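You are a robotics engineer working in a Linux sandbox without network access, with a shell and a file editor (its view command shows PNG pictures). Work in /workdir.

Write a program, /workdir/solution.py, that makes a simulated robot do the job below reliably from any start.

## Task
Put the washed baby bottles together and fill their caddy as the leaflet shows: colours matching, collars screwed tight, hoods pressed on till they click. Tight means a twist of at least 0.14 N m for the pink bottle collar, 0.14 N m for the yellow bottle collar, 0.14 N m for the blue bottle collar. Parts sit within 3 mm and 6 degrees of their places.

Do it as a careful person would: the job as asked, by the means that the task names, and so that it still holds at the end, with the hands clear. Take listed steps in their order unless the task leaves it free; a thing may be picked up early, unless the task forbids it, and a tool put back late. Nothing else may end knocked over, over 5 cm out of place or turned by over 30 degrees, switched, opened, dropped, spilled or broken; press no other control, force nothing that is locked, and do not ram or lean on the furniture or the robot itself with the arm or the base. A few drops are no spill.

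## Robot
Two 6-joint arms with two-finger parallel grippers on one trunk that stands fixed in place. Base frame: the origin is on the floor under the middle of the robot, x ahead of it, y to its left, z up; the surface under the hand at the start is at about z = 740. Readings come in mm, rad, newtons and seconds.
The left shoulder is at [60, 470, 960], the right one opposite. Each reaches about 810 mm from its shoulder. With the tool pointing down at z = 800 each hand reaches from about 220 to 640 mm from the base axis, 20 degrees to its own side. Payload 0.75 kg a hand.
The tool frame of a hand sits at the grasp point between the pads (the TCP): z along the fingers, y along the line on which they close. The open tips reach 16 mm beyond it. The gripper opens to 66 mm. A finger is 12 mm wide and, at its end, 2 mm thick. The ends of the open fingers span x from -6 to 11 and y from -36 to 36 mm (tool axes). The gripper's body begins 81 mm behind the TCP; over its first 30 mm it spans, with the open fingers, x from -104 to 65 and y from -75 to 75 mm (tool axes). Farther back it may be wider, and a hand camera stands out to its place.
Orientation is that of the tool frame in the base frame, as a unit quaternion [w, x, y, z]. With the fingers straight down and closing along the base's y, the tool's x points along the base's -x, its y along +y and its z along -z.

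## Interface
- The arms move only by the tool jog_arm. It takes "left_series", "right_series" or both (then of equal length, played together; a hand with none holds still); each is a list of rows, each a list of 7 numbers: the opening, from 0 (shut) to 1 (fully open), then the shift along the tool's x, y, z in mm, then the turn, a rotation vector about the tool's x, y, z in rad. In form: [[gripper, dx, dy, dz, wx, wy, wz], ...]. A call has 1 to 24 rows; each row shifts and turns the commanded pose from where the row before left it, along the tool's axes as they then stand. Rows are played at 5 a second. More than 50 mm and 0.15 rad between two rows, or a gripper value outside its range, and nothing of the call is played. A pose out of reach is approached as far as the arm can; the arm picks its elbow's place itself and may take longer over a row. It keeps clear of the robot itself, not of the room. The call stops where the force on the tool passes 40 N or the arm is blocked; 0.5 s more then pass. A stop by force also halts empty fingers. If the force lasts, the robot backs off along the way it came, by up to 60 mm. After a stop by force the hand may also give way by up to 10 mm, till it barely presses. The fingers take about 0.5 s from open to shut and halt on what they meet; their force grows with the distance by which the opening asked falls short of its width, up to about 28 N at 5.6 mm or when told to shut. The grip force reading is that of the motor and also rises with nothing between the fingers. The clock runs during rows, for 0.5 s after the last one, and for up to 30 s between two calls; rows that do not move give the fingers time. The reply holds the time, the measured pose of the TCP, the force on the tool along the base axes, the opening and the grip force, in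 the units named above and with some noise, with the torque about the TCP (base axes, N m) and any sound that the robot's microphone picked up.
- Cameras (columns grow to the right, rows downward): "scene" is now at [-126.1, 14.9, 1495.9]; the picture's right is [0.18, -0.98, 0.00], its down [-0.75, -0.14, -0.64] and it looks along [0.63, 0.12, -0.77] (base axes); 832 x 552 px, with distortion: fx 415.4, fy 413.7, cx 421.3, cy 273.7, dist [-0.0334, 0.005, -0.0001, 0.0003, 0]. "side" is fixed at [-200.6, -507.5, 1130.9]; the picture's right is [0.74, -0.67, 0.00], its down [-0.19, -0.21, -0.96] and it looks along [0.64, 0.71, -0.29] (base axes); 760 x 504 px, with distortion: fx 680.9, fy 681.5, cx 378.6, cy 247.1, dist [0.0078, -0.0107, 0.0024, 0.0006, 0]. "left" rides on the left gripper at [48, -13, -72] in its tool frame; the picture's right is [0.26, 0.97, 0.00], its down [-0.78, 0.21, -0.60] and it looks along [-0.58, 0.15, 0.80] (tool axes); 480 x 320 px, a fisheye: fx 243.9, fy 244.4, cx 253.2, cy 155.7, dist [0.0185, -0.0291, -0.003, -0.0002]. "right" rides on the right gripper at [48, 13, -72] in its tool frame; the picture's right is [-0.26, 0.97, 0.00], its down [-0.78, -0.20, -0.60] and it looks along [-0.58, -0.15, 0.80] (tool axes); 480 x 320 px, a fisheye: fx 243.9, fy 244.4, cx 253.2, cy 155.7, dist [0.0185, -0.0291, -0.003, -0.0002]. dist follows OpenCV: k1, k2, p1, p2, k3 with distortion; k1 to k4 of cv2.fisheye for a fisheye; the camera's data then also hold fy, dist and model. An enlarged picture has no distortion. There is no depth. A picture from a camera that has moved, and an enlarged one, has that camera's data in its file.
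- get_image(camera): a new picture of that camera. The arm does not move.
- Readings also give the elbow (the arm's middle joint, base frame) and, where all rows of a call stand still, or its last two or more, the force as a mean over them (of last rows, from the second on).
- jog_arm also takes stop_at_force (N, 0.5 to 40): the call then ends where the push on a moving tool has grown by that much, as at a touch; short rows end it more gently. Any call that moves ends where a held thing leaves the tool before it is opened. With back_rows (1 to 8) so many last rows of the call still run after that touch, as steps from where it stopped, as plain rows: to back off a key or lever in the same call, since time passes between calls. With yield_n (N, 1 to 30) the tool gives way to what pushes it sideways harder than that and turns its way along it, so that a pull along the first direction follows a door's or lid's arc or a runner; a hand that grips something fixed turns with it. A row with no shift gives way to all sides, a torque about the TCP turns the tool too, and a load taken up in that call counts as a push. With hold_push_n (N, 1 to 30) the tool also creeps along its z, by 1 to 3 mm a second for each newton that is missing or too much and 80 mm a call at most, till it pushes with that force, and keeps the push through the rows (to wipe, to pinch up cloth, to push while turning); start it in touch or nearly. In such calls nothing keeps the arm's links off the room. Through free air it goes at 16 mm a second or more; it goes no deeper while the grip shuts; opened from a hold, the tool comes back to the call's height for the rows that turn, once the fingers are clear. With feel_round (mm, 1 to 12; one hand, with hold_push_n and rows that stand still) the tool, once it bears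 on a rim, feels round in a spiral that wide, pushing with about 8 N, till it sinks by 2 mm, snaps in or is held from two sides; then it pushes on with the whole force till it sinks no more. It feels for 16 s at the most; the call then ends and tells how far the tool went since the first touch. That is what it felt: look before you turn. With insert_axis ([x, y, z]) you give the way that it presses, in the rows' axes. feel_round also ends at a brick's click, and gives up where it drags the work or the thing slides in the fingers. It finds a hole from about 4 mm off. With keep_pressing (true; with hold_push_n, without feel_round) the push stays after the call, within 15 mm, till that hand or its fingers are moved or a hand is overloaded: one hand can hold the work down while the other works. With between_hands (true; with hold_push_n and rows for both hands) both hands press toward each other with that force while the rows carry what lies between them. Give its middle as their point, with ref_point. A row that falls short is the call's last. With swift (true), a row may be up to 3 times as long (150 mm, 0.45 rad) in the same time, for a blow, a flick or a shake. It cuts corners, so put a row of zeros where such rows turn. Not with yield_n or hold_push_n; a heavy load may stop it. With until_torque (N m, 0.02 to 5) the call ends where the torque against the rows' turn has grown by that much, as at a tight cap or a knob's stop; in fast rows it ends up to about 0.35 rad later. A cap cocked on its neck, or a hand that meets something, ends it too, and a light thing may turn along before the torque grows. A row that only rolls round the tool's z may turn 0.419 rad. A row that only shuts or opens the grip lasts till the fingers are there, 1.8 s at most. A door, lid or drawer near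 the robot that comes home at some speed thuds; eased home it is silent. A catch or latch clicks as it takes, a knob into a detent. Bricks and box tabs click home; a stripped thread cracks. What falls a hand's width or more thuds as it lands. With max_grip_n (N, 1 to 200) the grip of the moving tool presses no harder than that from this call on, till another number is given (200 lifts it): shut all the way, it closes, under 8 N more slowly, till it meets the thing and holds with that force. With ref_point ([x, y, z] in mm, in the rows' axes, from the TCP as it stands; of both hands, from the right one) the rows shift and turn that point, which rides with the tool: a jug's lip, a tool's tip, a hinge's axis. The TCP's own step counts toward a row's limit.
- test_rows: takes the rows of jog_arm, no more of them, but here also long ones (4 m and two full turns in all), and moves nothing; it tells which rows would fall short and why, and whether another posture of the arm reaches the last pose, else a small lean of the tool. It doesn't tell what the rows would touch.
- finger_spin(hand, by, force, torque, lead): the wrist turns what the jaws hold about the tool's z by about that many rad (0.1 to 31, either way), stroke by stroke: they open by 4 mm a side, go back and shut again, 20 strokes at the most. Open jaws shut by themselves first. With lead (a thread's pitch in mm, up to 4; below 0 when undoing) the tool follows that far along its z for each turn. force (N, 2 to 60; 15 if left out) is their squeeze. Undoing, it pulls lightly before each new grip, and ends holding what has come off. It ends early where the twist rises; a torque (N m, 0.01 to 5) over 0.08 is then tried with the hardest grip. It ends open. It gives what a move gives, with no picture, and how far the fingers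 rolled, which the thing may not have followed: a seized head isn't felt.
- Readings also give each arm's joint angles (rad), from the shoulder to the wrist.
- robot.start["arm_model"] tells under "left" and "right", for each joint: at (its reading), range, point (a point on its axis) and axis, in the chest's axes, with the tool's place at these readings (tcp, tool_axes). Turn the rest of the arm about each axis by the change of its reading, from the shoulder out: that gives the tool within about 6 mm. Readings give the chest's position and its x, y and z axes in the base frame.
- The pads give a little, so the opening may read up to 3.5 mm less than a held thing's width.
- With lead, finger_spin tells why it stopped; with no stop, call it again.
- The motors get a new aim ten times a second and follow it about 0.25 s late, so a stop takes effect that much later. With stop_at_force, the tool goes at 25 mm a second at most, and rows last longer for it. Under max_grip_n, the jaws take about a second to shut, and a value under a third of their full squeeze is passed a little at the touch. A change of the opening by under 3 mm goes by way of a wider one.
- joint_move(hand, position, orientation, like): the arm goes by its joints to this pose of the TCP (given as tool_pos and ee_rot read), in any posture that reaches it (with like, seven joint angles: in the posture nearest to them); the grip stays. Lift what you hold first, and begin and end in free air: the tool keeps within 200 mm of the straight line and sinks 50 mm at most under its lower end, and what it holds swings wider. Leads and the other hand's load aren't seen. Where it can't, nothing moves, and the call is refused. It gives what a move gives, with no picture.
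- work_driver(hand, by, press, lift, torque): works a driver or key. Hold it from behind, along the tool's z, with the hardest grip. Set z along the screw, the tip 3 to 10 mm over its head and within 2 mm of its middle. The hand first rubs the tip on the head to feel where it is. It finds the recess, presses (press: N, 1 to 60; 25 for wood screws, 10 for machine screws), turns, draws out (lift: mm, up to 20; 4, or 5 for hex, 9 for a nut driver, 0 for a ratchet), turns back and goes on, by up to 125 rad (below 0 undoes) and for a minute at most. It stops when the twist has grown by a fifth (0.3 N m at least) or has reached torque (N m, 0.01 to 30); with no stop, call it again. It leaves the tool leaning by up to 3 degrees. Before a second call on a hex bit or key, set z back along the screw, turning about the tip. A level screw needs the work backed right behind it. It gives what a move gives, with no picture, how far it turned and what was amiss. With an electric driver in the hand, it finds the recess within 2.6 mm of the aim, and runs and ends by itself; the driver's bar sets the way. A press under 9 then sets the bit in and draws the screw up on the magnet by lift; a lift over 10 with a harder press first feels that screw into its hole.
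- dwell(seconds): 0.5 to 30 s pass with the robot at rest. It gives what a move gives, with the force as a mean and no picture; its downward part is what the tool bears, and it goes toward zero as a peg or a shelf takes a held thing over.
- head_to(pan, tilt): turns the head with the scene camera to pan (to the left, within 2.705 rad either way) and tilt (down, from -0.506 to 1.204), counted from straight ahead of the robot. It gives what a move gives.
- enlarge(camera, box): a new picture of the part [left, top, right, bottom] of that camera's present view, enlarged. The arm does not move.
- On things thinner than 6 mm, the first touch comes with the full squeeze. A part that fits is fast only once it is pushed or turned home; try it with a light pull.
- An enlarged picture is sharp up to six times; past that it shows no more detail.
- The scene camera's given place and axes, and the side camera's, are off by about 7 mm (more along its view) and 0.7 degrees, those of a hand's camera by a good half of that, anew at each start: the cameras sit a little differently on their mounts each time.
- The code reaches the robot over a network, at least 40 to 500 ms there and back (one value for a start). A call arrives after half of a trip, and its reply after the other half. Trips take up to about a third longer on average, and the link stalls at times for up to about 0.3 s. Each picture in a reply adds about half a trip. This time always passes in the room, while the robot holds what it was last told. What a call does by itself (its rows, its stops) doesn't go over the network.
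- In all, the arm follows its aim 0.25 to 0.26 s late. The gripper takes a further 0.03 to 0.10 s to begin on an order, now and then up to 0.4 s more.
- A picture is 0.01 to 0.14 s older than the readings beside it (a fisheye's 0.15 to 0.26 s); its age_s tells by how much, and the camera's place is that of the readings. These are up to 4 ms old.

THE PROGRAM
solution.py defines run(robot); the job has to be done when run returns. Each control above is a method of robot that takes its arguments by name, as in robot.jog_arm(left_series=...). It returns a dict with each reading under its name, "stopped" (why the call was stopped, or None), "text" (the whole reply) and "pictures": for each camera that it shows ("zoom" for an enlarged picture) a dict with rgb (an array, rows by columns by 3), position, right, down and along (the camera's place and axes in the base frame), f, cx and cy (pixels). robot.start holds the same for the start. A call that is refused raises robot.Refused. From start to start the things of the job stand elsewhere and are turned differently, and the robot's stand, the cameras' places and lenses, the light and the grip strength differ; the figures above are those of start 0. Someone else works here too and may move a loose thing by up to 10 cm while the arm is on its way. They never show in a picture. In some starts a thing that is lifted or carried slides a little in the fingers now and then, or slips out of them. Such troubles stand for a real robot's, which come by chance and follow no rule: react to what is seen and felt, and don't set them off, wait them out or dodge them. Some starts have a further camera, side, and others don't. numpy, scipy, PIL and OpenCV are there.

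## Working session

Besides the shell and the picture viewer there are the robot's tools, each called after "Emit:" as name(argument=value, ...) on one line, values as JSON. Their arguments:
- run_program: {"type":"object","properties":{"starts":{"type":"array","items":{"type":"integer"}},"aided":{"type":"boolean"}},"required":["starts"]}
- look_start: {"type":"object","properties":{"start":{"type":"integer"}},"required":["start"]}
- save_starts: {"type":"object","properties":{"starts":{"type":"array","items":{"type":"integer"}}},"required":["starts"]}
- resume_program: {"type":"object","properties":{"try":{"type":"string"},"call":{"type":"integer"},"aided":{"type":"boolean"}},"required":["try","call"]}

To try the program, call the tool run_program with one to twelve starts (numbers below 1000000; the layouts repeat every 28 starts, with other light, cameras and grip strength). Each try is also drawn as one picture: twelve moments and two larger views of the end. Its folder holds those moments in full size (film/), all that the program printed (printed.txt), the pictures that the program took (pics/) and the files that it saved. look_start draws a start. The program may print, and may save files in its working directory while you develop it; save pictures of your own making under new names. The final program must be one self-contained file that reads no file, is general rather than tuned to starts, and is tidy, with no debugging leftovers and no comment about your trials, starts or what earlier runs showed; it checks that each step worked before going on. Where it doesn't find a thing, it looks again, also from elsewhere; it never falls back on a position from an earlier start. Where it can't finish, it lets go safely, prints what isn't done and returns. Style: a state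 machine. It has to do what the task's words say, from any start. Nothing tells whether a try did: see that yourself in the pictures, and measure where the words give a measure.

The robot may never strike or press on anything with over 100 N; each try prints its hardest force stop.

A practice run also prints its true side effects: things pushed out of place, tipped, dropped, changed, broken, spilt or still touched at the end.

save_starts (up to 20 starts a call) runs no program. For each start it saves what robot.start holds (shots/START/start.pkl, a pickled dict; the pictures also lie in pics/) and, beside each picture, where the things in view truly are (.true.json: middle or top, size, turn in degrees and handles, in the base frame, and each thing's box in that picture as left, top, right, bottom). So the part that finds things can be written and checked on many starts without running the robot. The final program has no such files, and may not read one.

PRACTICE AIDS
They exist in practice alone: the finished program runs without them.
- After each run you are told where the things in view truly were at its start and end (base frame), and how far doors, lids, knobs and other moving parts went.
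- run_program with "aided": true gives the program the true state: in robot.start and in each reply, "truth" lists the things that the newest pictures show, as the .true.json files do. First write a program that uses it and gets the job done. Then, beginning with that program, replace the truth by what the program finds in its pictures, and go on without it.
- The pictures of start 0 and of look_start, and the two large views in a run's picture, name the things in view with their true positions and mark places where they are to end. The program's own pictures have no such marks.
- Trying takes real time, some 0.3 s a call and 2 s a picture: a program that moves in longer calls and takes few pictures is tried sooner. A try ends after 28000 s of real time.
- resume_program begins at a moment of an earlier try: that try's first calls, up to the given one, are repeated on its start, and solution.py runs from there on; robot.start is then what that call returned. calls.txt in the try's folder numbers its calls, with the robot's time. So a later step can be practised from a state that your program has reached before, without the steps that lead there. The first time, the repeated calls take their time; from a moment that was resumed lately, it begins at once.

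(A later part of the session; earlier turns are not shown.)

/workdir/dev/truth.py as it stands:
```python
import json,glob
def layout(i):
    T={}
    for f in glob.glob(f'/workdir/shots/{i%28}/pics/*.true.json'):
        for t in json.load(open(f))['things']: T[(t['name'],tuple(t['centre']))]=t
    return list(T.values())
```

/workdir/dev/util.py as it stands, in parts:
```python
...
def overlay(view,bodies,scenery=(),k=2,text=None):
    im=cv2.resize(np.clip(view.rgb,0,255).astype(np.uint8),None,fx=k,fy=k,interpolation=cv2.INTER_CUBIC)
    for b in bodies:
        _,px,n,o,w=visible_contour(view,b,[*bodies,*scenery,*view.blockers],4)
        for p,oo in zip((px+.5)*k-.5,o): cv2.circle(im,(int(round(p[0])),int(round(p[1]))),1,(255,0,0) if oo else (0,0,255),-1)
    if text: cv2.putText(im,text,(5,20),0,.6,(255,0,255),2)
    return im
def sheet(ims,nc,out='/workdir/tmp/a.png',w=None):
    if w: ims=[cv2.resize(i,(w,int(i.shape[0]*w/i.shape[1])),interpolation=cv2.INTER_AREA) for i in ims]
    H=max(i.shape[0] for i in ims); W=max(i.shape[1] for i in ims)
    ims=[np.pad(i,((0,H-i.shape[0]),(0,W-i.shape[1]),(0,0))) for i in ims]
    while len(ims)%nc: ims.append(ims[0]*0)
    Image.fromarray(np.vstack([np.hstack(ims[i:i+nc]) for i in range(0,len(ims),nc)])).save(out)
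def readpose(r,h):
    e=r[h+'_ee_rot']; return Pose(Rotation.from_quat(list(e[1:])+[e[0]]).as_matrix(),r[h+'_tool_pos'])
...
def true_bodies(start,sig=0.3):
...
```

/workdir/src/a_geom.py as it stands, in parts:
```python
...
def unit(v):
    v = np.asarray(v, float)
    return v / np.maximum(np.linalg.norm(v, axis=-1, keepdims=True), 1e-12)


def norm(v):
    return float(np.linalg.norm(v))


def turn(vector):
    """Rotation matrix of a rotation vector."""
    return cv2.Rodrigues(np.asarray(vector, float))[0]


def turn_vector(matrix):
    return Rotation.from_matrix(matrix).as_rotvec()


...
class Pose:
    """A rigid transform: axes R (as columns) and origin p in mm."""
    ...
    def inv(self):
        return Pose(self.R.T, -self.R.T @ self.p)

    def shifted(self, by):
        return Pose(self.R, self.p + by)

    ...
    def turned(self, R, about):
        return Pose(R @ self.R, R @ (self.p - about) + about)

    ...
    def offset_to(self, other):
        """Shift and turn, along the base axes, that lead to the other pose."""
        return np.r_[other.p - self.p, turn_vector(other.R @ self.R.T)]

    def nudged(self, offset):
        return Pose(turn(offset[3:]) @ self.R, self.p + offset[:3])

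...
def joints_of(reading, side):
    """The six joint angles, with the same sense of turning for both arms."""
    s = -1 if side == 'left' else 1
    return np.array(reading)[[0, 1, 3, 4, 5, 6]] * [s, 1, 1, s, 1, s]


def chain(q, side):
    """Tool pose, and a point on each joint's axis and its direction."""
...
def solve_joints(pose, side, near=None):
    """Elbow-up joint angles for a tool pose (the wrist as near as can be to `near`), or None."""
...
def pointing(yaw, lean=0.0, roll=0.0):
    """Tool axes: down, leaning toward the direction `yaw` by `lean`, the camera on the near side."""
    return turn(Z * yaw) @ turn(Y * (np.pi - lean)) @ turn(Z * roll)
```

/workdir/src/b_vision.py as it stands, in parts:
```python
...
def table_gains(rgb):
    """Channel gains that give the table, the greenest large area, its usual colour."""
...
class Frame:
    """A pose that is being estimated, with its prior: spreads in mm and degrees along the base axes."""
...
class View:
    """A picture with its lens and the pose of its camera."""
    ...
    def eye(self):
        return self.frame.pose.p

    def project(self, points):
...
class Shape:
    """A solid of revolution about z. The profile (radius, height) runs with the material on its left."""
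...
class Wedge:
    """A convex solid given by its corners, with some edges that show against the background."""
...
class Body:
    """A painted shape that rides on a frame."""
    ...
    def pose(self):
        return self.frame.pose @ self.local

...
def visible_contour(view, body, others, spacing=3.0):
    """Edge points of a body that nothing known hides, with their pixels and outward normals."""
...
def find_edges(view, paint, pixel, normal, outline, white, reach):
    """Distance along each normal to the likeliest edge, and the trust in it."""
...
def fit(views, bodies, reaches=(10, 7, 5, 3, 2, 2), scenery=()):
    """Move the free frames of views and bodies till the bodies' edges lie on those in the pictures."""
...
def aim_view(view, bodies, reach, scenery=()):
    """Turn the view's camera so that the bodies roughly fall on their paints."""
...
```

```bash
cd /workdir; cat > src/c_parts.py <<'E'
from b_vision import *


# ------------------------------------------------------------- the bottle set

TABLE = 740.0
BOTTLE = Shape([(0, 0), (23.2, 0), (26.1, 4.2), (26.1, 12), (26.1, 77.5), (19, 89), (19, 105), (15, 105),
                (15, 89), (0, 89)], white=(0, 1, 2, 4, 5, 6, 7, 8), unseen=(7, 8))
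TEAT = Shape([(0, 0), (13.5, 0), (13.5, 3.3), (18.5, 3.3), (18.5, 5.9), (13.4, 5.9), (13.4, 16.4), (10.2, 22.7),
              (5.1, 26.4), (5.5, 34.5), (3.6, 39), (0, 39)], unseen=(0, 1))
COLLAR = Shape([(20, 15), (20, 0), (23.7, 0), (23.7, 15.2), (18.9, 15.2), (18.9, 20.2), (17.5, 21.6), (14.6, 21.6),
                (14.6, 15), (20, 15)], unseen=(0,))
HOOD = Shape([(0, 0), (22.5, 0), (21.5, 33.7), (16, 42), (0, 42)])
CUP = Shape([(30, 0), (32, 0), (32, 31.5), (30.5, 32), (27, 26), (27, 0), (30, 0)])
TUBE = Shape([(10, 0), (12, 0), (12, 30), (10, 30.5), (8, 27), (8, 0), (10, 0)])


def finger_shapes(sign):
    """The tapered blade and the knuckle of one finger, in tool axes with the jaws shut."""
    mirror = [1, sign, 1]
    blade = [(7.7, 0, 17.1), (-2.1, 0, 17.1), (7.7, 2.2, 17.1), (-2.1, 2.2, 17.1),
             (22.5, 6.7, -55), (-27.3, 6.7, -55), (22.5, 31.9, -55), (-27.3, 31.9, -55)]
    knuckle = [(x, y, z) for x in (-27, 30) for y in (5, 38) for z in (-30, -75)]
    return (Wedge(np.array(blade) * mirror, [(0, 1, 1), (1, 5, 0.5), (2, 6, 0.45)]),
            Wedge(np.array(knuckle) * mirror))


FINGERS = {sign: finger_shapes(sign) for sign in (-1, 1)}
E
cat >> dev/util.py <<'E'
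MOUNT={'left':Pose(Rotation.from_matrix(np.array([0.256,0.9665,0,-0.776,0.2055,-0.596,-0.576,0.153,0.803]).reshape(3,3).T).as_matrix(),[48.4,-12.6,-72.2]),
       'right':Pose(Rotation.from_matrix(np.array([-0.256,0.9665,0,-0.776,-0.2055,-0.596,-0.576,-0.153,0.803]).reshape(3,3).T).as_matrix(),[48.4,12.6,-72.2])}
def fingers(frame,local,w): return [Body(sh,'black',frame,local@Pose(None,[0,s*w/2,0])) for s in(-1,1) for sh in FINGERS[s]]
def calib_mount(p,h,w):
    v=View(p); v.frame=Frame(MOUNT[h],3.5,0.3); F=fingers(Frame(Pose()),Pose(),w)[::2]
    for b in F: b.hides=lambda p,e: np.zeros(len(p),bool)
    fit([v],F,(25,18,12,8,5,3,2,2)); return v.frame.pose
E
cat > dev/survey_fit.py <<'E'
import sys; sys.path.insert(0,'dev')
from util import *
from collections import defaultdict
OUT=[]; acc=defaultdict(list); cad=[]
for st in (0,3,10):
    L=pickle.load(open(f'runs/005_start{st}/log.pkl','rb')); V=[]; B=true_bodies(st,0.3); mount={}; rec=[]
    for h,tag,r,p in L:
        if h not in('left','right') or tag: continue
        if h not in mount: mount[h]=calib_mount(p,h,66.1); print(st,h,MOUNT[h].offset_to(mount[h])*[1,1,1,57,57,57])
        M=readpose(r,h); v=View(p,table_gains(p['rgb'])); v.frame=Frame(M@mount[h],30,10); v.blockers=fingers(v.frame,mount[h].inv(),66.1)
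        B0=true_bodies(st,0); aim_view(v,B0,40); fit([v],B0,(14,10,7,5,3)); V.append(v); rec.append((h,r,M))
    fit(V,B,(3,2,2,2))
    cad.append([b.pose.p for b in B[-4:]])
    for v,(h,r,M) in zip(V,rec): OUT.append((st,h,joints_of(r[h+'_joint angles'],h),M,v.frame.pose@mount[h].inv(),v.frame.covariance,r[h+'_contact_force'],r[h+'_moment']))
    for v in V:
        for b in B:
            P,px,n,o,w=visible_contour(v,b,B+v.blockers)
            if len(P)<10: continue
            d,t=find_edges(v,b.paint,px,n,o,w,2); l=b.pose.inv()(P); rz=np.column_stack([np.hypot(l[:,0],l[:,1]),l[:,2]])
            er=unit(l*[1,1,0])@b.pose.R.T; pr=((v.project(P+.01*er)-px)*n).sum(1)*100; pz=((v.project(P+.01*b.pose.z)-px)*n).sum(1)*100
            dd=np.linalg.norm(rz[:,None]-b.shape.profile,axis=2); k=dd.argmin(1)
            for i in np.where((dd.min(1)<.15)&(t>.2))[0]: acc[(id(b.shape),k[i])].append((pr[i],pz[i],d[i],t[i]))
print(np.array(cad).reshape(3,-1))
for nm,sh in dict(BOTTLE=BOTTLE,TEAT=TEAT,COLLAR=COLLAR,HOOD=HOOD,CUP=CUP,TUBE=TUBE).items():
    for k in range(len(sh.profile)):
        a=np.array(acc[(id(sh),k)])
        if len(a)<40: continue
        x=np.zeros(2)
        for _ in range(6):
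            w=a[:,3]/(1+((a[:,2]-a[:,:2]@x)/.7)**2); x=np.linalg.solve(a[:,:2].T@(w[:,None]*a[:,:2])+.5*np.eye(2),a[:,:2].T@(w*a[:,2]))
        print(nm,k,sh.profile[k],'->',sh.profile[k]+x,len(a),f'{np.median(np.abs(a[:,2]-a[:,:2]@x)):.2f}')
pickle.dump(OUT,open('tmp/survey_poses.pkl','wb'))
E
time python3 dev/survey_fit.py
```

```text
0 left [-0.72  1.48 -0.51  0.03  0.05 -0.2 ]
0 right [-1.71 -0.38  6.03 -0.19  0.09  0.09]
3 left [-0.16 -1.79 -1.2   0.05  0.06 -0.01]
3 right [-0.74  2.04  2.98 -0.1  -0.13  0.02]
10 left [-4.55 -1.28  8.04  0.02  0.08 -0.18]
10 right [-0.72  0.32 -0.71 -0.14 -0.03  0.11]
[[495.82 281.52 747.4  495.69 195.64 748.19 495.59 109.93 748.62 495.38  50.04 749.02]
 [495.53 280.97 747.35 495.5  195.33 748.13 495.6  109.71 748.57 495.68  50.24 748.91]
 [495.71 281.14 747.36 495.67 195.4  747.93 495.7  109.61 748.24 495.25  49.89 748.9 ]]
BOTTLE 1 [23.2  0. ] -> [23.36  0.31] 875 0.40
BOTTLE 2 [26.1  4.2] -> [25.67  4.37] 182 0.30
BOTTLE 3 [26.1 12. ] -> [26.31 10.24] 359 0.43
BOTTLE 4 [26.1 77.5] -> [26.04 76.54] 872 0.47
BOTTLE 5 [19. 89.] -> [18.93 88.88] 48 0.57
BOTTLE 6 [ 19. 105.] -> [ 18.95 105.5 ] 662 0.41
TEAT 3 [18.5  3.3] -> [18.45  3.27] 1444 0.25
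TEAT 4 [18.5  5.9] -> [18.72  4.94] 2543 0.33
TEAT 5 [13.4  5.9] -> [13.68  6.54] 994 0.27
TEAT 6 [13.4 16.4] -> [13.69 15.92] 628 0.25
TEAT 7 [10.2 22.7] -> [10.26 22.49] 150 0.29
TEAT 8 [ 5.1 26.4] -> [ 4.82 26.35] 380 0.50
TEAT 9 [ 5.5 34.5] -> [ 5.37 34.5 ] 220 0.36
TEAT 10 [ 3.6 39. ] -> [ 3.54 38.92] 664 0.37
COLLAR 1 [20.  0.] -> [20.03  1.1 ] 584 0.28
COLLAR 2 [23.7  0. ] -> [23.57 -0.09] 2051 0.16
COLLAR 3 [23.7 15.2] -> [23.63 14.86] 3651 0.25
COLLAR 4 [18.9 15.2] -> [18.65 15.09] 1397 0.30
COLLAR 5 [18.9 20.2] -> [18.57 20.27] 2918 0.45
COLLAR 6 [17.5 21.6] -> [17.95 21.27] 2809 0.42
COLLAR 7 [14.6 21.6] -> [14.14 21.67] 2773 0.21
COLLAR 8 [14.6 15. ] -> [14.58 13.34] 1027 0.31
HOOD 1 [22.5  0. ] -> [22.38  0.11] 1482 0.17
HOOD 2 [21.5 33.7] -> [21.38 33.89] 731 0.39
HOOD 3 [16. 42.] -> [15.99 41.94] 1948 0.16
CUP 1 [32.  0.] -> [31.9   0.43] 3305 0.22
CUP 2 [32.  31.5] -> [31.76 30.55] 7856 0.43
CUP 3 [30.5 32. ] -> [30.17 32.21] 8129 0.63
CUP 4 [27. 26.] -> [27.24 27.32] 1984 0.30
CUP 5 [27.  0.] -> [27.03  0.31] 2782 0.19
TUBE 1 [12.  0.] -> [11.52 -0.41] 466 0.18
TUBE 2 [12. 30.] -> [11.5  29.42] 895 0.53
TUBE 3 [10.  30.5] -> [ 9.47 31.03] 890 0.34
TUBE 4 [ 8. 27.] -> [ 7.88 28.93] 109 0.38
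real	1m28.720s
user	1m33.928s
sys	0m1.647s
```

```bash
cd /workdir; cat > dev/kinfit.py <<'E'
import sys; sys.path.insert(0,'dev')
from util import *
from scipy.optimize import least_squares
D=pickle.load(open('tmp/survey_poses.pkl','rb'))
def grav(q,h):
    T,P,A=chain(q,h); ms=[(0.8,(P[1]+P[2])/2,1),(0.75,(P[2]+P[4])/2+.15*(P[4]-P[2]),2),(0.9,P[4]+80*T.z,4)]
    return np.array([sum(m*9.81*np.cross(c-P[j],-Z)@A[j]/1000 for m,c,k in ms if k>=j) for j in range(6)])
for mode in ('off','off+grav','off+grav+mount','off+grav+mount+base'):
  print(mode)
  for st in (0,3,10):
    for h in('left','right'):
        S=[d for d in D if d[0]==st and d[1]==h]; G=[grav(solve_joints(d[3],h,d[2]),h) for d in S]; Q=[solve_joints(d[3],h,d[2]) for d in S]
        def res(x,raw=False):
            R=[]
            for d,g,q in zip(S,G,Q):
                dq=np.radians(x[:6]+x[6:12]*g); T=chain(q+dq,h)[0]@Pose().nudged(np.r_[x[12:15],np.radians(x[15:18])])
                T=T.turned(turn(np.radians(x[21:24])),SHOULDER[h]).shifted(x[18:21])
                o=T.offset_to(d[4]); R.append(np.r_[o[:3],np.degrees(o[3:])])
            R=np.array(R)
            if raw: return R
            sig=np.r_[[5]*6,[2 if 'grav' in mode else 1e-4]*6,np.array([1,1,1,.4,.4,.4])*(1 if 'mount' in mode else 1e-4),np.array([5,5,5,1,1,1])*(1 if 'base' in mode else 1e-4)]
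            return np.r_[(R/[.7,.7,.7,.25,.25,.25]).ravel(),x/sig]
        x=least_squares(res,np.zeros(24),loss='soft_l1').x; R=res(x,True)
        print(' ',st,h[0],x[:6],x[6:12][[1,2,3,4]] if 'grav' in mode else '',x[12:18] if 'mount' in mode else '',x[18:] if 'base' in mode else '','rms',np.sqrt((R**2).mean(0)))
        if mode=='off+grav+mount' and st==3 and h=='left': print(np.c_[R,np.array(Q),np.array(G)[:,3:5]])
E
python3 dev/kinfit.py
```

```text
off
  0 l [ 2.08 -1.58  2.04 -5.7  -1.95  5.2 ]    rms [1.8  1.79 2.01 0.35 0.37 0.14]
  0 r [-0.86 -1.73  2.22  4.63 -3.13 -0.62]    rms [1.63 1.91 1.76 0.23 0.37 0.21]
  3 l [ 0.5  -0.28  0.03 -0.5   0.81  2.38]    rms [1.59 1.24 0.87 0.37 0.42 0.13]
  3 r [-0.42 -0.09  0.12  0.2   0.77 -1.45]    rms [1.85 0.64 0.76 0.36 0.37 0.14]
  10 l [ 1.4  -0.1  -0.09 -2.65  1.36 -1.25]    rms [1.4  1.47 0.85 0.36 0.32 0.19]
  10 r [-1.24 -0.06 -0.23  2.22  1.5  -1.11]    rms [0.98 1.04 0.5  0.24 0.24 0.14]
off+grav
  0 l [ 2.08 -2.53  3.67 -5.7  -1.95  5.19] [ 0.12 -0.41  0.03 -0.05]   rms [1.81 1.81 1.3  0.33 0.43 0.14]
  0 r [-0.87 -2.36  1.11  4.67 -3.15 -0.63] [0.08 0.28 0.6  0.72]   rms [1.52 1.71 1.71 0.22 0.43 0.18]
  3 l [ 0.5  -0.38  3.4  -0.49  0.86  2.37] [ 0.02 -0.89 -0.21  0.38]   rms [1.36 1.21 0.56 0.4  0.46 0.13]
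  3 r [-0.42  0.38 -0.55  0.2   0.73 -1.45] [-0.06  0.18 -0.53  0.24]   rms [1.8  0.65 0.67 0.35 0.37 0.15]
  10 l [ 1.41  0.16  1.71 -2.63  1.35 -1.25] [-0.03 -0.48 -0.6   0.38]   rms [1.27 1.42 0.72 0.37 0.36 0.18]
  10 r [-1.25 -0.38  1.07  2.22  1.42 -1.14] [ 0.04 -0.33  0.29  0.68]   rms [0.71 0.98 0.34 0.31 0.27 0.11]
off+grav+mount
  0 l [ 2.01 -2.31  3.52 -5.6  -1.87  5.07] [ 0.11 -0.42 -0.25 -0.24] [ 0.59  0.63 -0.39  0.17 -0.06  0.02]  rms [1.68 1.71 1.21 0.33 0.38 0.15]
  0 r [-0.98 -2.01  1.5   4.65 -2.77 -0.72] [0.07 0.07 0.57 0.39] [ 1.39  1.03 -0.36 -0.16 -0.26 -0.01]  rms [1.5  1.34 1.24 0.2  0.4  0.16]
  3 l [ 0.44 -0.11  2.86 -0.38  0.74  2.27] [-0.   -0.74 -0.23 -0.07] [ 0.06  0.36 -1.25  0.25  0.02  0.01]  rms [1.24 1.25 0.58 0.38 0.41 0.13]
[[ 2.87 -2.58  0.15  0.69  0.6   0.12 -0.39  0.12  1.89  0.    1.16 -0.39 -0.   -0.01]
 [-0.13  0.8  -1.24 -0.33 -0.24 -0.24 -0.46  0.47  1.47  0.    1.22 -0.46 -0.   -0.01]
 [-0.25 -1.58 -0.3   0.25 -0.26 -0.   -0.56  0.68  1.24 -0.    1.24 -0.55  0.   -0.01]
 [-0.22 -1.23 -0.36  0.34  0.28 -0.02 -0.68  0.73  1.01  0.    1.42 -0.67 -0.   -0.01]
 [ 0.32  1.16 -0.29 -0.05  0.41 -0.07 -0.57  0.59  1.03  0.    1.56 -0.57 -0.   -0.02]
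 [ 0.01  0.35  0.34  0.04  0.08  0.02 -0.57  0.6   1.18 -0.    1.38  1.    0.   -0.01]
 [-0.33  0.02  1.28 -0.42 -0.05 -0.11 -0.57  0.6   1.18  0.    1.39 -2.14 -0.   -0.02]
 [ 2.5   0.19  0.42  0.02  0.72  0.01 -0.57  0.6   1.18 -0.    1.38  2.05  0.   -0.01]
 [ 0.14 -0.71 -0.   -0.01 -0.21  0.05 -0.78  0.44  1.55  0.    1.19 -0.09 -0.   -0.03]
 [ 0.92  0.19  0.58  0.07  0.24  0.01 -0.99  0.54  1.35 -0.    1.27 -0.12  0.   -0.01]
 [-0.79  1.79 -0.42 -0.19 -0.38 -0.1  -0.85  0.09  1.87 -0.    1.21 -0.84  0.   -0.02]
 [-2.36 -0.21 -0.53 -0.42 -0.85  0.33 -0.73  0.1   2.08  0.09  0.54 -0.18 -0.03  0.29]
 [ 0.57 -2.65 -0.05  0.54  0.41 -0.04 -0.82  0.49  1.63  0.05  0.43 -0.07 -0.01  0.39]
 [-0.97  1.9   1.07 -0.93 -0.35 -0.11 -0.85  0.28  1.77  0.58  1.   -1.5  -0.29  0.  ]
 [-0.97  0.53  0.05 -0.39 -0.14  0.15 -0.4   0.07  2.07 -0.57  0.75  1.2   0.22  0.11]
 [ 1.19  0.49 -0.04 -0.01  0.07 -0.13 -0.6   0.46  1.4  -0.15  1.52 -0.58  0.1  -0.16]
 [-0.55 -0.13 -0.39 -0.09 -0.1  -0.07 -0.58  0.58  1.28 -0.    1.3  -0.58  0.   -0.01]
 [ 1.39 -0.49  0.3   0.29  0.67  0.12  0.   -0.55  2.22 -0.    1.48  0.    0.   -0.01]]
  3 r [-0.46  0.78 -0.41  0.28  1.1  -1.5 ] [-0.07  0.06 -0.39 -0.31] [ 0.01  0.16 -1.52 -0.18 -0.49 -0.01]  rms [1.83 0.69 0.44 0.21 0.19 0.14]
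  10 l [ 1.45  0.34  1.34 -2.78  1.21 -1.15] [-0.04 -0.37 -0.75  0.29] [ 0.31  0.1  -1.15 -0.26 -0.01 -0.01]  rms [1.07 1.44 0.77 0.37 0.35 0.15]
  10 r [-1.24  0.2   0.86  2.15  1.51 -1.06] [-0.   -0.29  0.03 -0.13] [-0.38  0.26 -1.96 -0.33 -0.19 -0.01]  rms [0.53 0.92 0.35 0.22 0.16 0.09]
off+grav+mount+base
  0 l [ 1.79 -0.25  3.12 -5.46 -1.54  4.84] [ 0.02 -0.75 -0.79 -0.07] [ 0.17  0.47 -0.21  0.09  0.08  0.02] [-4.95  4.71  0.65 -0.33 -0.13  0.07] rms [1.27 1.03 0.58 0.3  0.36 0.15]
  0 r [-1.26 -0.24  0.44  4.23 -2.21 -0.87] [ 0.01 -0.17 -0.06 -0.06] [ 0.48  0.54 -1.93 -0.09 -0.03 -0.01] [-7.99 -3.17 -1.59  0.37  0.22 -0.05] rms [0.87 0.4  1.29 0.14 0.36 0.13]
  3 l [ 0.3  -0.54  3.15 -0.29  0.73  2.11] [ 0.02 -0.78 -0.18  0.04] [ 0.1   0.3  -0.77  0.22 -0.01  0.01] [1.05 0.43 0.42 0.01 0.26 0.01] rms [1.22 1.18 0.58 0.36 0.42 0.13]
  3 r [-0.15  1.36 -0.54  0.36  1.08 -1.24] [-0.05  0.12 -0.16 -0.3 ] [ 0.17  0.28 -1.63 -0.08 -0.43 -0.01] [ 2.62 -1.63 -0.73  0.63 -0.53 -0.01] rms [1.78 0.37 0.42 0.17 0.21 0.14]
  10 l [ 1.01 -0.44  1.86 -2.87  1.19 -1.51] [ 0.04 -0.32 -0.33  0.15] [ 0.63 -0.2  -0.66 -0.26 -0.03 -0.01] [ 5.09  1.21 -0.89 -0.22 -0.46  0.04] rms [1.02 1.1  0.73 0.32 0.3  0.15]
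  10 r [-0.73  0.09  0.56  2.13  1.43 -0.64] [ 0.01 -0.11  0.13 -0.15] [ 0.04  0.4  -2.07 -0.09 -0.1  -0.  ] [ 4.54 -1.49 -1.98  0.48 -0.17 -0.03] rms [0.29 0.4  0.31 0.13 0.15 0.08]
```

```bash
cd /workdir
cat > dev/servo.py <<'E'
import sys,pickle; sys.path[:0]=['/workdir/src']
from a_geom import *
def quat(R):
    x,y,z,w=Rotation.from_matrix(R).as_quat(); return [w,x,y,z]
def rp(r,h):
    e=r[h+'_ee_rot']; return Pose(Rotation.from_quat(list(e[1:])+[e[0]]).as_matrix(),r[h+'_tool_pos'])
def run(robot):
    rng=np.random.default_rng(0); log=[]
    robot.joint_move(hand='right',position=[250,-400,1000],orientation=[0,0,1,0])
    for h,base in (('left',[(400,250,950,0,0),(495,195,880,0,0),(330,60,860,-50,0),(300,330,1000,0,20)]),('right',[(400,-120,900,30,0),(500,-100,880,40,40)])):
        if h=='right': robot.joint_move(hand='left',position=[300,470,1000],orientation=[0,0,1,0])
        for x,y,z,yaw,lean in base:
            aim=Pose(pointing(np.radians(yaw),np.radians(lean)),[x,y,z])
            r=robot.joint_move(hand=h,position=[x,y,z],orientation=[float(v) for v in quat(aim.R)]); q0=solve_joints(aim,h); q=q0.copy()
            log.append((h,'jm',q.copy(),joints_of(r[h+'_joint angles'],h),rp(r,h),r[h+'_contact_force'],r[h+'_moment']))
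            for i in range(26):
                if i<8: q=q0+rng.choice([-1,1],6)*0.03*rng.uniform(.5,1,6)
                elif i<20: q=q+rng.normal(0,0.004,6)
                qs=[q]*2; tag='step'
                if i>=20:
                    q=q0+rng.normal(0,0.01,6); tag='dither'; qs=[q+a*np.array([.01,.015,.015,.02,.02,.02]) for a in (1,-.8,.6,-.45,.3,-.2,.1,0)]
                rows=[]
                for qq in qs:
                    T=chain(qq,h)[0]; d=aim.inv()@T; rows.append([1]+[float(v) for v in np.r_[d.p,turn_vector(d.R)]]); aim=T
                r=robot.jog_arm(**{h+'_series':rows})
                log.append((h,tag,q.copy(),joints_of(r[h+'_joint angles'],h),rp(r,h),r[h+'_contact_force'],r[h+'_moment']))
            r=robot.dwell(seconds=3); log.append((h,'dwell',q.copy(),joints_of(r[h+'_joint angles'],h),rp(r,h),r[h+'_contact_force'],r[h+'_moment']))
    pickle.dump([(a,b,c,d,e.p,e.R,f,g) for a,b,c,d,e,f,g in log],open('log.pkl','wb'))
E
cp dev/servo.py solution.py
```

```text
(no output)
```

Emit:
run_program(starts=[0,3], aided=true)

```text
start 0: the program ran to its end; ended at 247 s after 170 calls; force stops 0; side effects: none; picture: runs/006_start0/film.png
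truly, at the start (base frame, mm): pink baby bottle middle [389.0, 485.0, 800.0], turned 87.0 degrees; bottle teat middle [336.0, 269.0, 760.0], turned 117.0 degrees; yellow baby bottle middle [474.0, 481.0, 800.0], turned 157.0 degrees; bottle teat middle [412.0, 178.0, 760.0], turned 99.0 degrees; blue baby bottle middle [304.0, 489.0, 800.0], turned -133.0 degrees; bottle teat middle [368.0, 57.0, 760.0], turned 98.0 degrees; teat brush middle [471.0, 419.0, 805.0], turned 87.0 degrees; pink bottle collar middle [586.0, -64.0, 751.0], turned 81.0 degrees; pink bottle hood middle [454.0, -150.0, 762.0], turned 73.0 degrees; yellow bottle collar middle [285.0, -25.0, 751.0], turned 72.0 degrees; yellow bottle hood middle [583.0, -138.0, 762.0], turned 94.0 degrees; blue bottle collar middle [448.0, -22.0, 751.0], turned 79.0 degrees; blue bottle hood middle [341.0, -157.0, 762.0], turned 74.0 degrees; bottle drying board middle [388.0, 465.0, 765.0], turned -93.0 degrees; baby bottle caddy middle [495.0, 175.0, 760.0], turned -90.0 degrees; juicer lid middle [350.0, -355.0, 782.0], turned 90.0 degrees
truly, at the end (base frame, mm): pink baby bottle middle [389.0, 485.0, 800.0], turned 87.0 degrees; bottle teat middle [336.0, 269.0, 760.0], turned 117.0 degrees; yellow baby bottle middle [474.0, 481.0, 800.0], turned 157.0 degrees; bottle teat middle [412.0, 178.0, 760.0], turned 99.0 degrees; blue baby bottle middle [304.0, 489.0, 800.0], turned -133.0 degrees; bottle teat middle [368.0, 57.0, 760.0], turned 98.0 degrees; teat brush middle [471.0, 419.0, 805.0], turned 87.0 degrees; pink bottle collar middle [586.0, -64.0, 751.0], turned 81.0 degrees; pink bottle hood middle [454.0, -150.0, 762.0], turned 73.0 degrees; yellow bottle collar middle [285.0, -25.0,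 751.0], turned 72.0 degrees; yellow bottle hood middle [583.0, -138.0, 762.0], turned 94.0 degrees; blue bottle collar middle [448.0, -22.0, 751.0], turned 79.0 degrees; blue bottle hood middle [341.0, -157.0, 762.0], turned 74.0 degrees; bottle drying board middle [388.0, 465.0, 765.0], turned -93.0 degrees; juicer bowl middle [509.0, -373.0, 772.0], turned -70.0 degrees; baby bottle leaflet middle [740.0, 65.0, 873.0], turned -87.0 degrees

start 3: the program ran to its end; ended at 255 s after 170 calls; force stops 0; side effects: none; picture: runs/006_start3/film.png
truly, at the start (base frame, mm): pink baby bottle middle [438.0, 448.0, 800.0], turned 97.0 degrees; bottle teat middle [285.0, 223.0, 760.0], turned 108.0 degrees; yellow baby bottle middle [522.0, 458.0, 800.0], turned 167.0 degrees; bottle teat middle [411.0, 258.0, 760.0], turned 85.0 degrees; blue baby bottle middle [354.0, 437.0, 800.0], turned -123.0 degrees; bottle teat middle [343.0, 132.0, 760.0], turned 87.0 degrees; teat brush middle [530.0, 397.0, 805.0], turned 97.0 degrees; pink bottle collar middle [520.0, -67.0, 751.0], turned 86.0 degrees; pink bottle hood middle [462.0, -168.0, 762.0], turned 93.0 degrees; yellow bottle collar middle [351.0, 33.0, 751.0], turned 82.0 degrees; yellow bottle hood middle [552.0, -183.0, 762.0], turned 56.0 degrees; blue bottle collar middle [399.0, -40.0, 751.0], turned 104.0 degrees; blue bottle hood middle [334.0, -135.0, 762.0], turned 119.0 degrees; baby bottle caddy middle [495.0, 175.0, 760.0], turned -90.0 degrees; bottle drying board middle [441.0, 428.0, 765.0], turned -83.0 degrees; juicer lid middle [350.0, -355.0, 782.0], turned 90.0 degrees
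truly, at the end (base frame, mm): pink baby bottle middle [438.0, 448.0, 800.0], turned 97.0 degrees; bottle teat middle [285.0, 223.0, 760.0], turned 108.0 degrees; yellow baby bottle middle [522.0, 458.0, 800.0], turned 167.0 degrees; bottle teat middle [411.0, 258.0, 760.0], turned 85.0 degrees; blue baby bottle middle [354.0, 437.0, 800.0], turned -123.0 degrees; bottle teat middle [343.0, 132.0, 760.0], turned 87.0 degrees; teat brush middle [530.0, 397.0, 805.0], turned 97.0 degrees; pink bottle collar middle [520.0, -67.0, 751.0], turned 86.0 degrees; pink bottle hood middle [462.0, -168.0, 762.0], turned 93.0 degrees; yellow bottle collar middle [351.0, 33.0, 751.0], turned 82.0 degrees; yellow bottle hood middle [552.0, -183.0, 762.0], turned 56.0 degrees; blue bottle collar middle [399.0, -40.0, 751.0], turned 104.0 degrees; blue bottle hood middle [334.0, -135.0, 762.0], turned 119.0 degrees; juicer bowl middle [509.0, -373.0, 772.0], turned -70.0 degrees; bottle drying board middle [441.0, 428.0, 765.0], turned -83.0 degrees; juicer lid middle [350.0, -355.0, 782.0], turned 90.0 degrees
```

```bash
cd /workdir; cat > tmp/k.py <<'E'
import sys; sys.path.insert(0,'dev')
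from util import *
np.set_printoptions(precision=1)
for st in (0,3):
    L=pickle.load(open(f'runs/006_start{st}/log.pkl','rb'))
    if st==0:
        for i in range(29,56): print(L[i][1],'dcmd',1000*(L[i][2]-L[i-1][2]),'lag',1000*(L[i][2]-L[i][3]))
    for b in range(0,len(L),28):
        d=np.array([L[i][2]-L[i-1][3] for i in range(b+1,b+9)]); e=np.array([L[i][2]-L[i][3] for i in range(b+1,b+9)])*1000
        o=[]
        for j in range(6):
            m=np.abs(d[:,j]*1000-e[:,j])>3; A=np.c_[np.ones(m.sum()),np.sign(d[m,j]*1000-e[m,j])]; o.append(np.linalg.lstsq(A,e[m,j],rcond=None)[0])
        dd=np.array([L[i][2]-L[i][3] for i in range(b+21,b+27)])*1000
        print(st,L[b][0][0],'sag',np.array(o)[:,0],'fric',np.array(o)[:,1],'dith',dd.mean(0),dd.std(0))
E
python3 tmp/k.py
```

```text
step dcmd [-20.9  28.7 -23.4  23.7  17.9 -22.9] lag [  0.3  -4.9 -18.3   4.7   7.9  -1.6]
step dcmd [ 44.5 -13.6  -3.2 -53.3   5.9  42.7] lag [ -1.2 -20.4  -3.5  -5.7  -0.1   2. ]
step dcmd [  0.1 -39.1  -2.8  45.8  -1.3 -46. ] lag [  0.9 -36.6  -6.3   2.1  -1.5  -4.9]
step dcmd [-49.6   7.7  50.4 -44.2  -0.4  -2.5] lag [ -1.6 -26.8 -12.   -0.1   5.1  -6.4]
step dcmd [  9.8  32.4   7.1  52.6 -44.5  11.2] lag [ 3.1 -8.5 -4.9  0.5 -8.4  1.8]
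step dcmd [ -5.8   6.6 -54.9 -40.9  -1.2  35.4] lag [  0.3  -6.9 -10.8  -9.4  -5.7   9.2]
step dcmd [39.6  6.8 53.9 -5.8 50.9  6.1] lag [  4.  -14.1  15.1  -1.2  -8.8   5.3]
step dcmd [  9.8  -8.7 -46.9  52.1  -0.5 -46.3] lag [  4.8 -24.8   8.2   6.9  -8.3  -5. ]
step dcmd [ 0.8 -0.2  4.3 -3.7  3.2  3.4] lag [  3.6 -25.    5.5   0.2  -3.   -1.6]
step dcmd [-2.7  0.7 -3.3  9.4 -2.8 -1.8] lag [  0.9 -24.3   2.1  -1.4  -7.9  -3.4]
step dcmd [-4.3 -1.4 -0.   3.1 -2.4 -0.7] lag [ -1.4 -25.7   5.1  -1.3 -10.3  -0.2]
step dcmd [-5.7 -3.3 11.   4.2 -3.1 -5.3] lag [ -3.  -29.   -3.9   2.8   2.6  -2.5]
step dcmd [-3.9 -0.1  0.1 -3.  -5.1  5.7] lag [ -3.9 -27.1  -3.7  -2.1  -0.6   3.2]
step dcmd [  1.8  -1.5  -0.9  -2.1 -11.7   0.5] lag [ -2.1 -28.6  -4.6  -4.3  -0.3  -1.4]
step dcmd [-4.3 -4.  -2.6  2.9 -4.7 -5.7] lag [ -4.4 -32.6  -7.2  -1.3   0.   -5.1]
step dcmd [ 2.6  3.  -3.8  2.2 -1.2  1.2] lag [  0.2 -29.6 -10.    0.9  -1.2  -3.9]
step dcmd [ -5.    3.3   4.8   2.5   2.2 -15.1] lag [ -1.9 -26.2  -5.2   1.5   1.1  -4. ]
step dcmd [ 1.  -0.1 -0.6 -2.5  0.2  1.6] lag [ -0.8 -26.3  -5.8  -1.    1.3  -2.3]
step dcmd [-1.1 -1.9  4.9 -4.4  4.1  0.7] lag [ -1.9 -27.2  -0.8  -5.5   3.4  -1.6]
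step dcmd [-3.2 -1.2 -3.7  2.7  1.4 -2.2] lag [ -3.1 -28.4  -4.5  -2.8  -0.2  -1.9]
dither dcmd [-14.7 -11.2  19.2 -42.4  -2.6  36.4] lag [  1.2 -32.5 -11.3  -1.1   1.2   1.5]
dither dcmd [ 11.7  -5.9  -6.6 -14.    2.3   1.5] lag [  0.9 -29.4   1.    1.9  -3.5  -1. ]
dither dcmd [  2.9  -0.5   0.3   4.4   5.4 -14.7] lag [  1.8 -27.9  -3.7  -0.7   1.9   2.2]
dither dcmd [-14.    5.8  11.4  13.5 -14.4   2.8] lag [  1.9 -22.2  -4.3   0.8  -5.4  -2. ]
dither dcmd [  8.5  -2.6   2.3   3.4 -12.8  34.5] lag [ -0.7 -24.7   1.   -0.8  -6.3  -0.5]
dither dcmd [ -2.   -8.6  -2.2  -6.7  11.6 -18.1] lag [ -2.7 -33.3  -2.2  -0.5   0.4  -1.6]
dwell dcmd [0. 0. 0. 0. 0. 0.] lag [ -0.7 -31.3  -4.2  -0.5   0.4  -1.6]
0 l sag [  3.7 -17.7 -10.    0.7   1.7   2.4] fric [ 0.8 12.7  6.3  2.7  4.5 -0.2] dith [ -1.  -21.3  -3.4   0.5  -3.3  -1.9] [0.9 5.3 5.8 1.1 2.5 1.4]
0 l sag [  1.2 -22.6  -2.3  -0.3  -1.7   0.4] fric [ 1.5 14.   3.8  3.8  1.3  4.2] dith [  0.4 -28.3  -3.2  -0.1  -2.   -0.2] [1.6 4.  4.2 1.1 3.3 1.6]
0 l sag [  1.7 -27.5   2.9   0.1  -6.4   2.9] fric [-0.3 11.8  4.9  1.8  5.8  3.3] dith [ -0.3 -25.8  -4.2  -1.6  -2.3  -0.4] [1.8 3.1 5.1 2.2 3.2 3. ]
0 l sag [ -1.2 -10.2  -4.5   2.1  -2.4  -3. ] fric [3.5 6.3 6.5 2.1 3.1 0.5] dith [-0.9 -9.9 -7.2  2.9 -1.2 -3.8] [2.3 3.3 2.7 2.5 3.7 4.4]
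0 r sag [ -0.7 -22.3  -8.8   1.8   1.5  -1.2] fric [-1.  14.3  7.6  2.5  5.6  2. ] dith [  1.2 -17.2  -6.3   0.6  -0.9   0.6] [1.3 3.9 6.8 0.8 2.8 2.4]
0 r sag [  0.3 -19.8  -2.    3.   -7.1   0.1] fric [-0.7 15.6  6.4  3.3  2.9  6.1] dith [  0.9 -21.6  -2.8   0.8  -6.2  -0.2] [3.4 4.6 3.9 5.  3.9 8.2]
3 l sag [ -0.4 -19.4  -4.5   0.2  -1.3  -1.7] fric [ 1.  13.6  5.4  2.9  3.1  0.2] dith [  0.1 -21.1  -7.7  -0.3   1.1   0.3] [1.4 5.1 4.5 1.6 2.  1.8]
3 l sag [ -1.2 -21.6  -3.8   1.1  -2.   -2.4] fric [ 0.4 12.   8.5  3.2  2.4  2.8] dith [ -0.8 -27.2  -7.6  -0.4   0.4   0.4] [1.1 5.1 4.7 2.2 2.5 2.7]
3 l sag [  0.9 -22.5  -8.8  -0.3   1.4  -0.9] fric [ 0.5 11.8  6.   2.7  6.   2.9] dith [  0.5 -28.   -8.5  -0.4  -2.1   0.9] [1.2 3.7 3.5 1.  1.5 1.6]
3 l sag [ -1.1 -10.1  -5.8   2.3  -0.4  -2.2] fric [0.1 6.6 6.5 3.2 4.1 0.3] dith [ -2.9 -10.6  -7.3   2.3  -1.4  -5.1] [2.1 3.4 3.3 1.5 1.7 4.6]
3 r sag [ -1.1 -21.5  -6.4  -0.9   1.1  -0.5] fric [-0.6 13.5  6.7  1.8  1.   2.4] dith [ -0.3 -17.5  -8.6  -0.6  -0.1   0.6] [1.6 3.9 0.9 1.8 2.2 1.7]
3 r sag [ -1.3 -20.7  -5.2   0.6  -5.    1.3] fric [-1.2 15.3  5.2 -0.5  2.1  0.2] dith [ -0.5 -27.6  -5.2   1.2  -6.7  -0.7] [0.9 4.5 3.9 6.3 2.7 6.6]
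```

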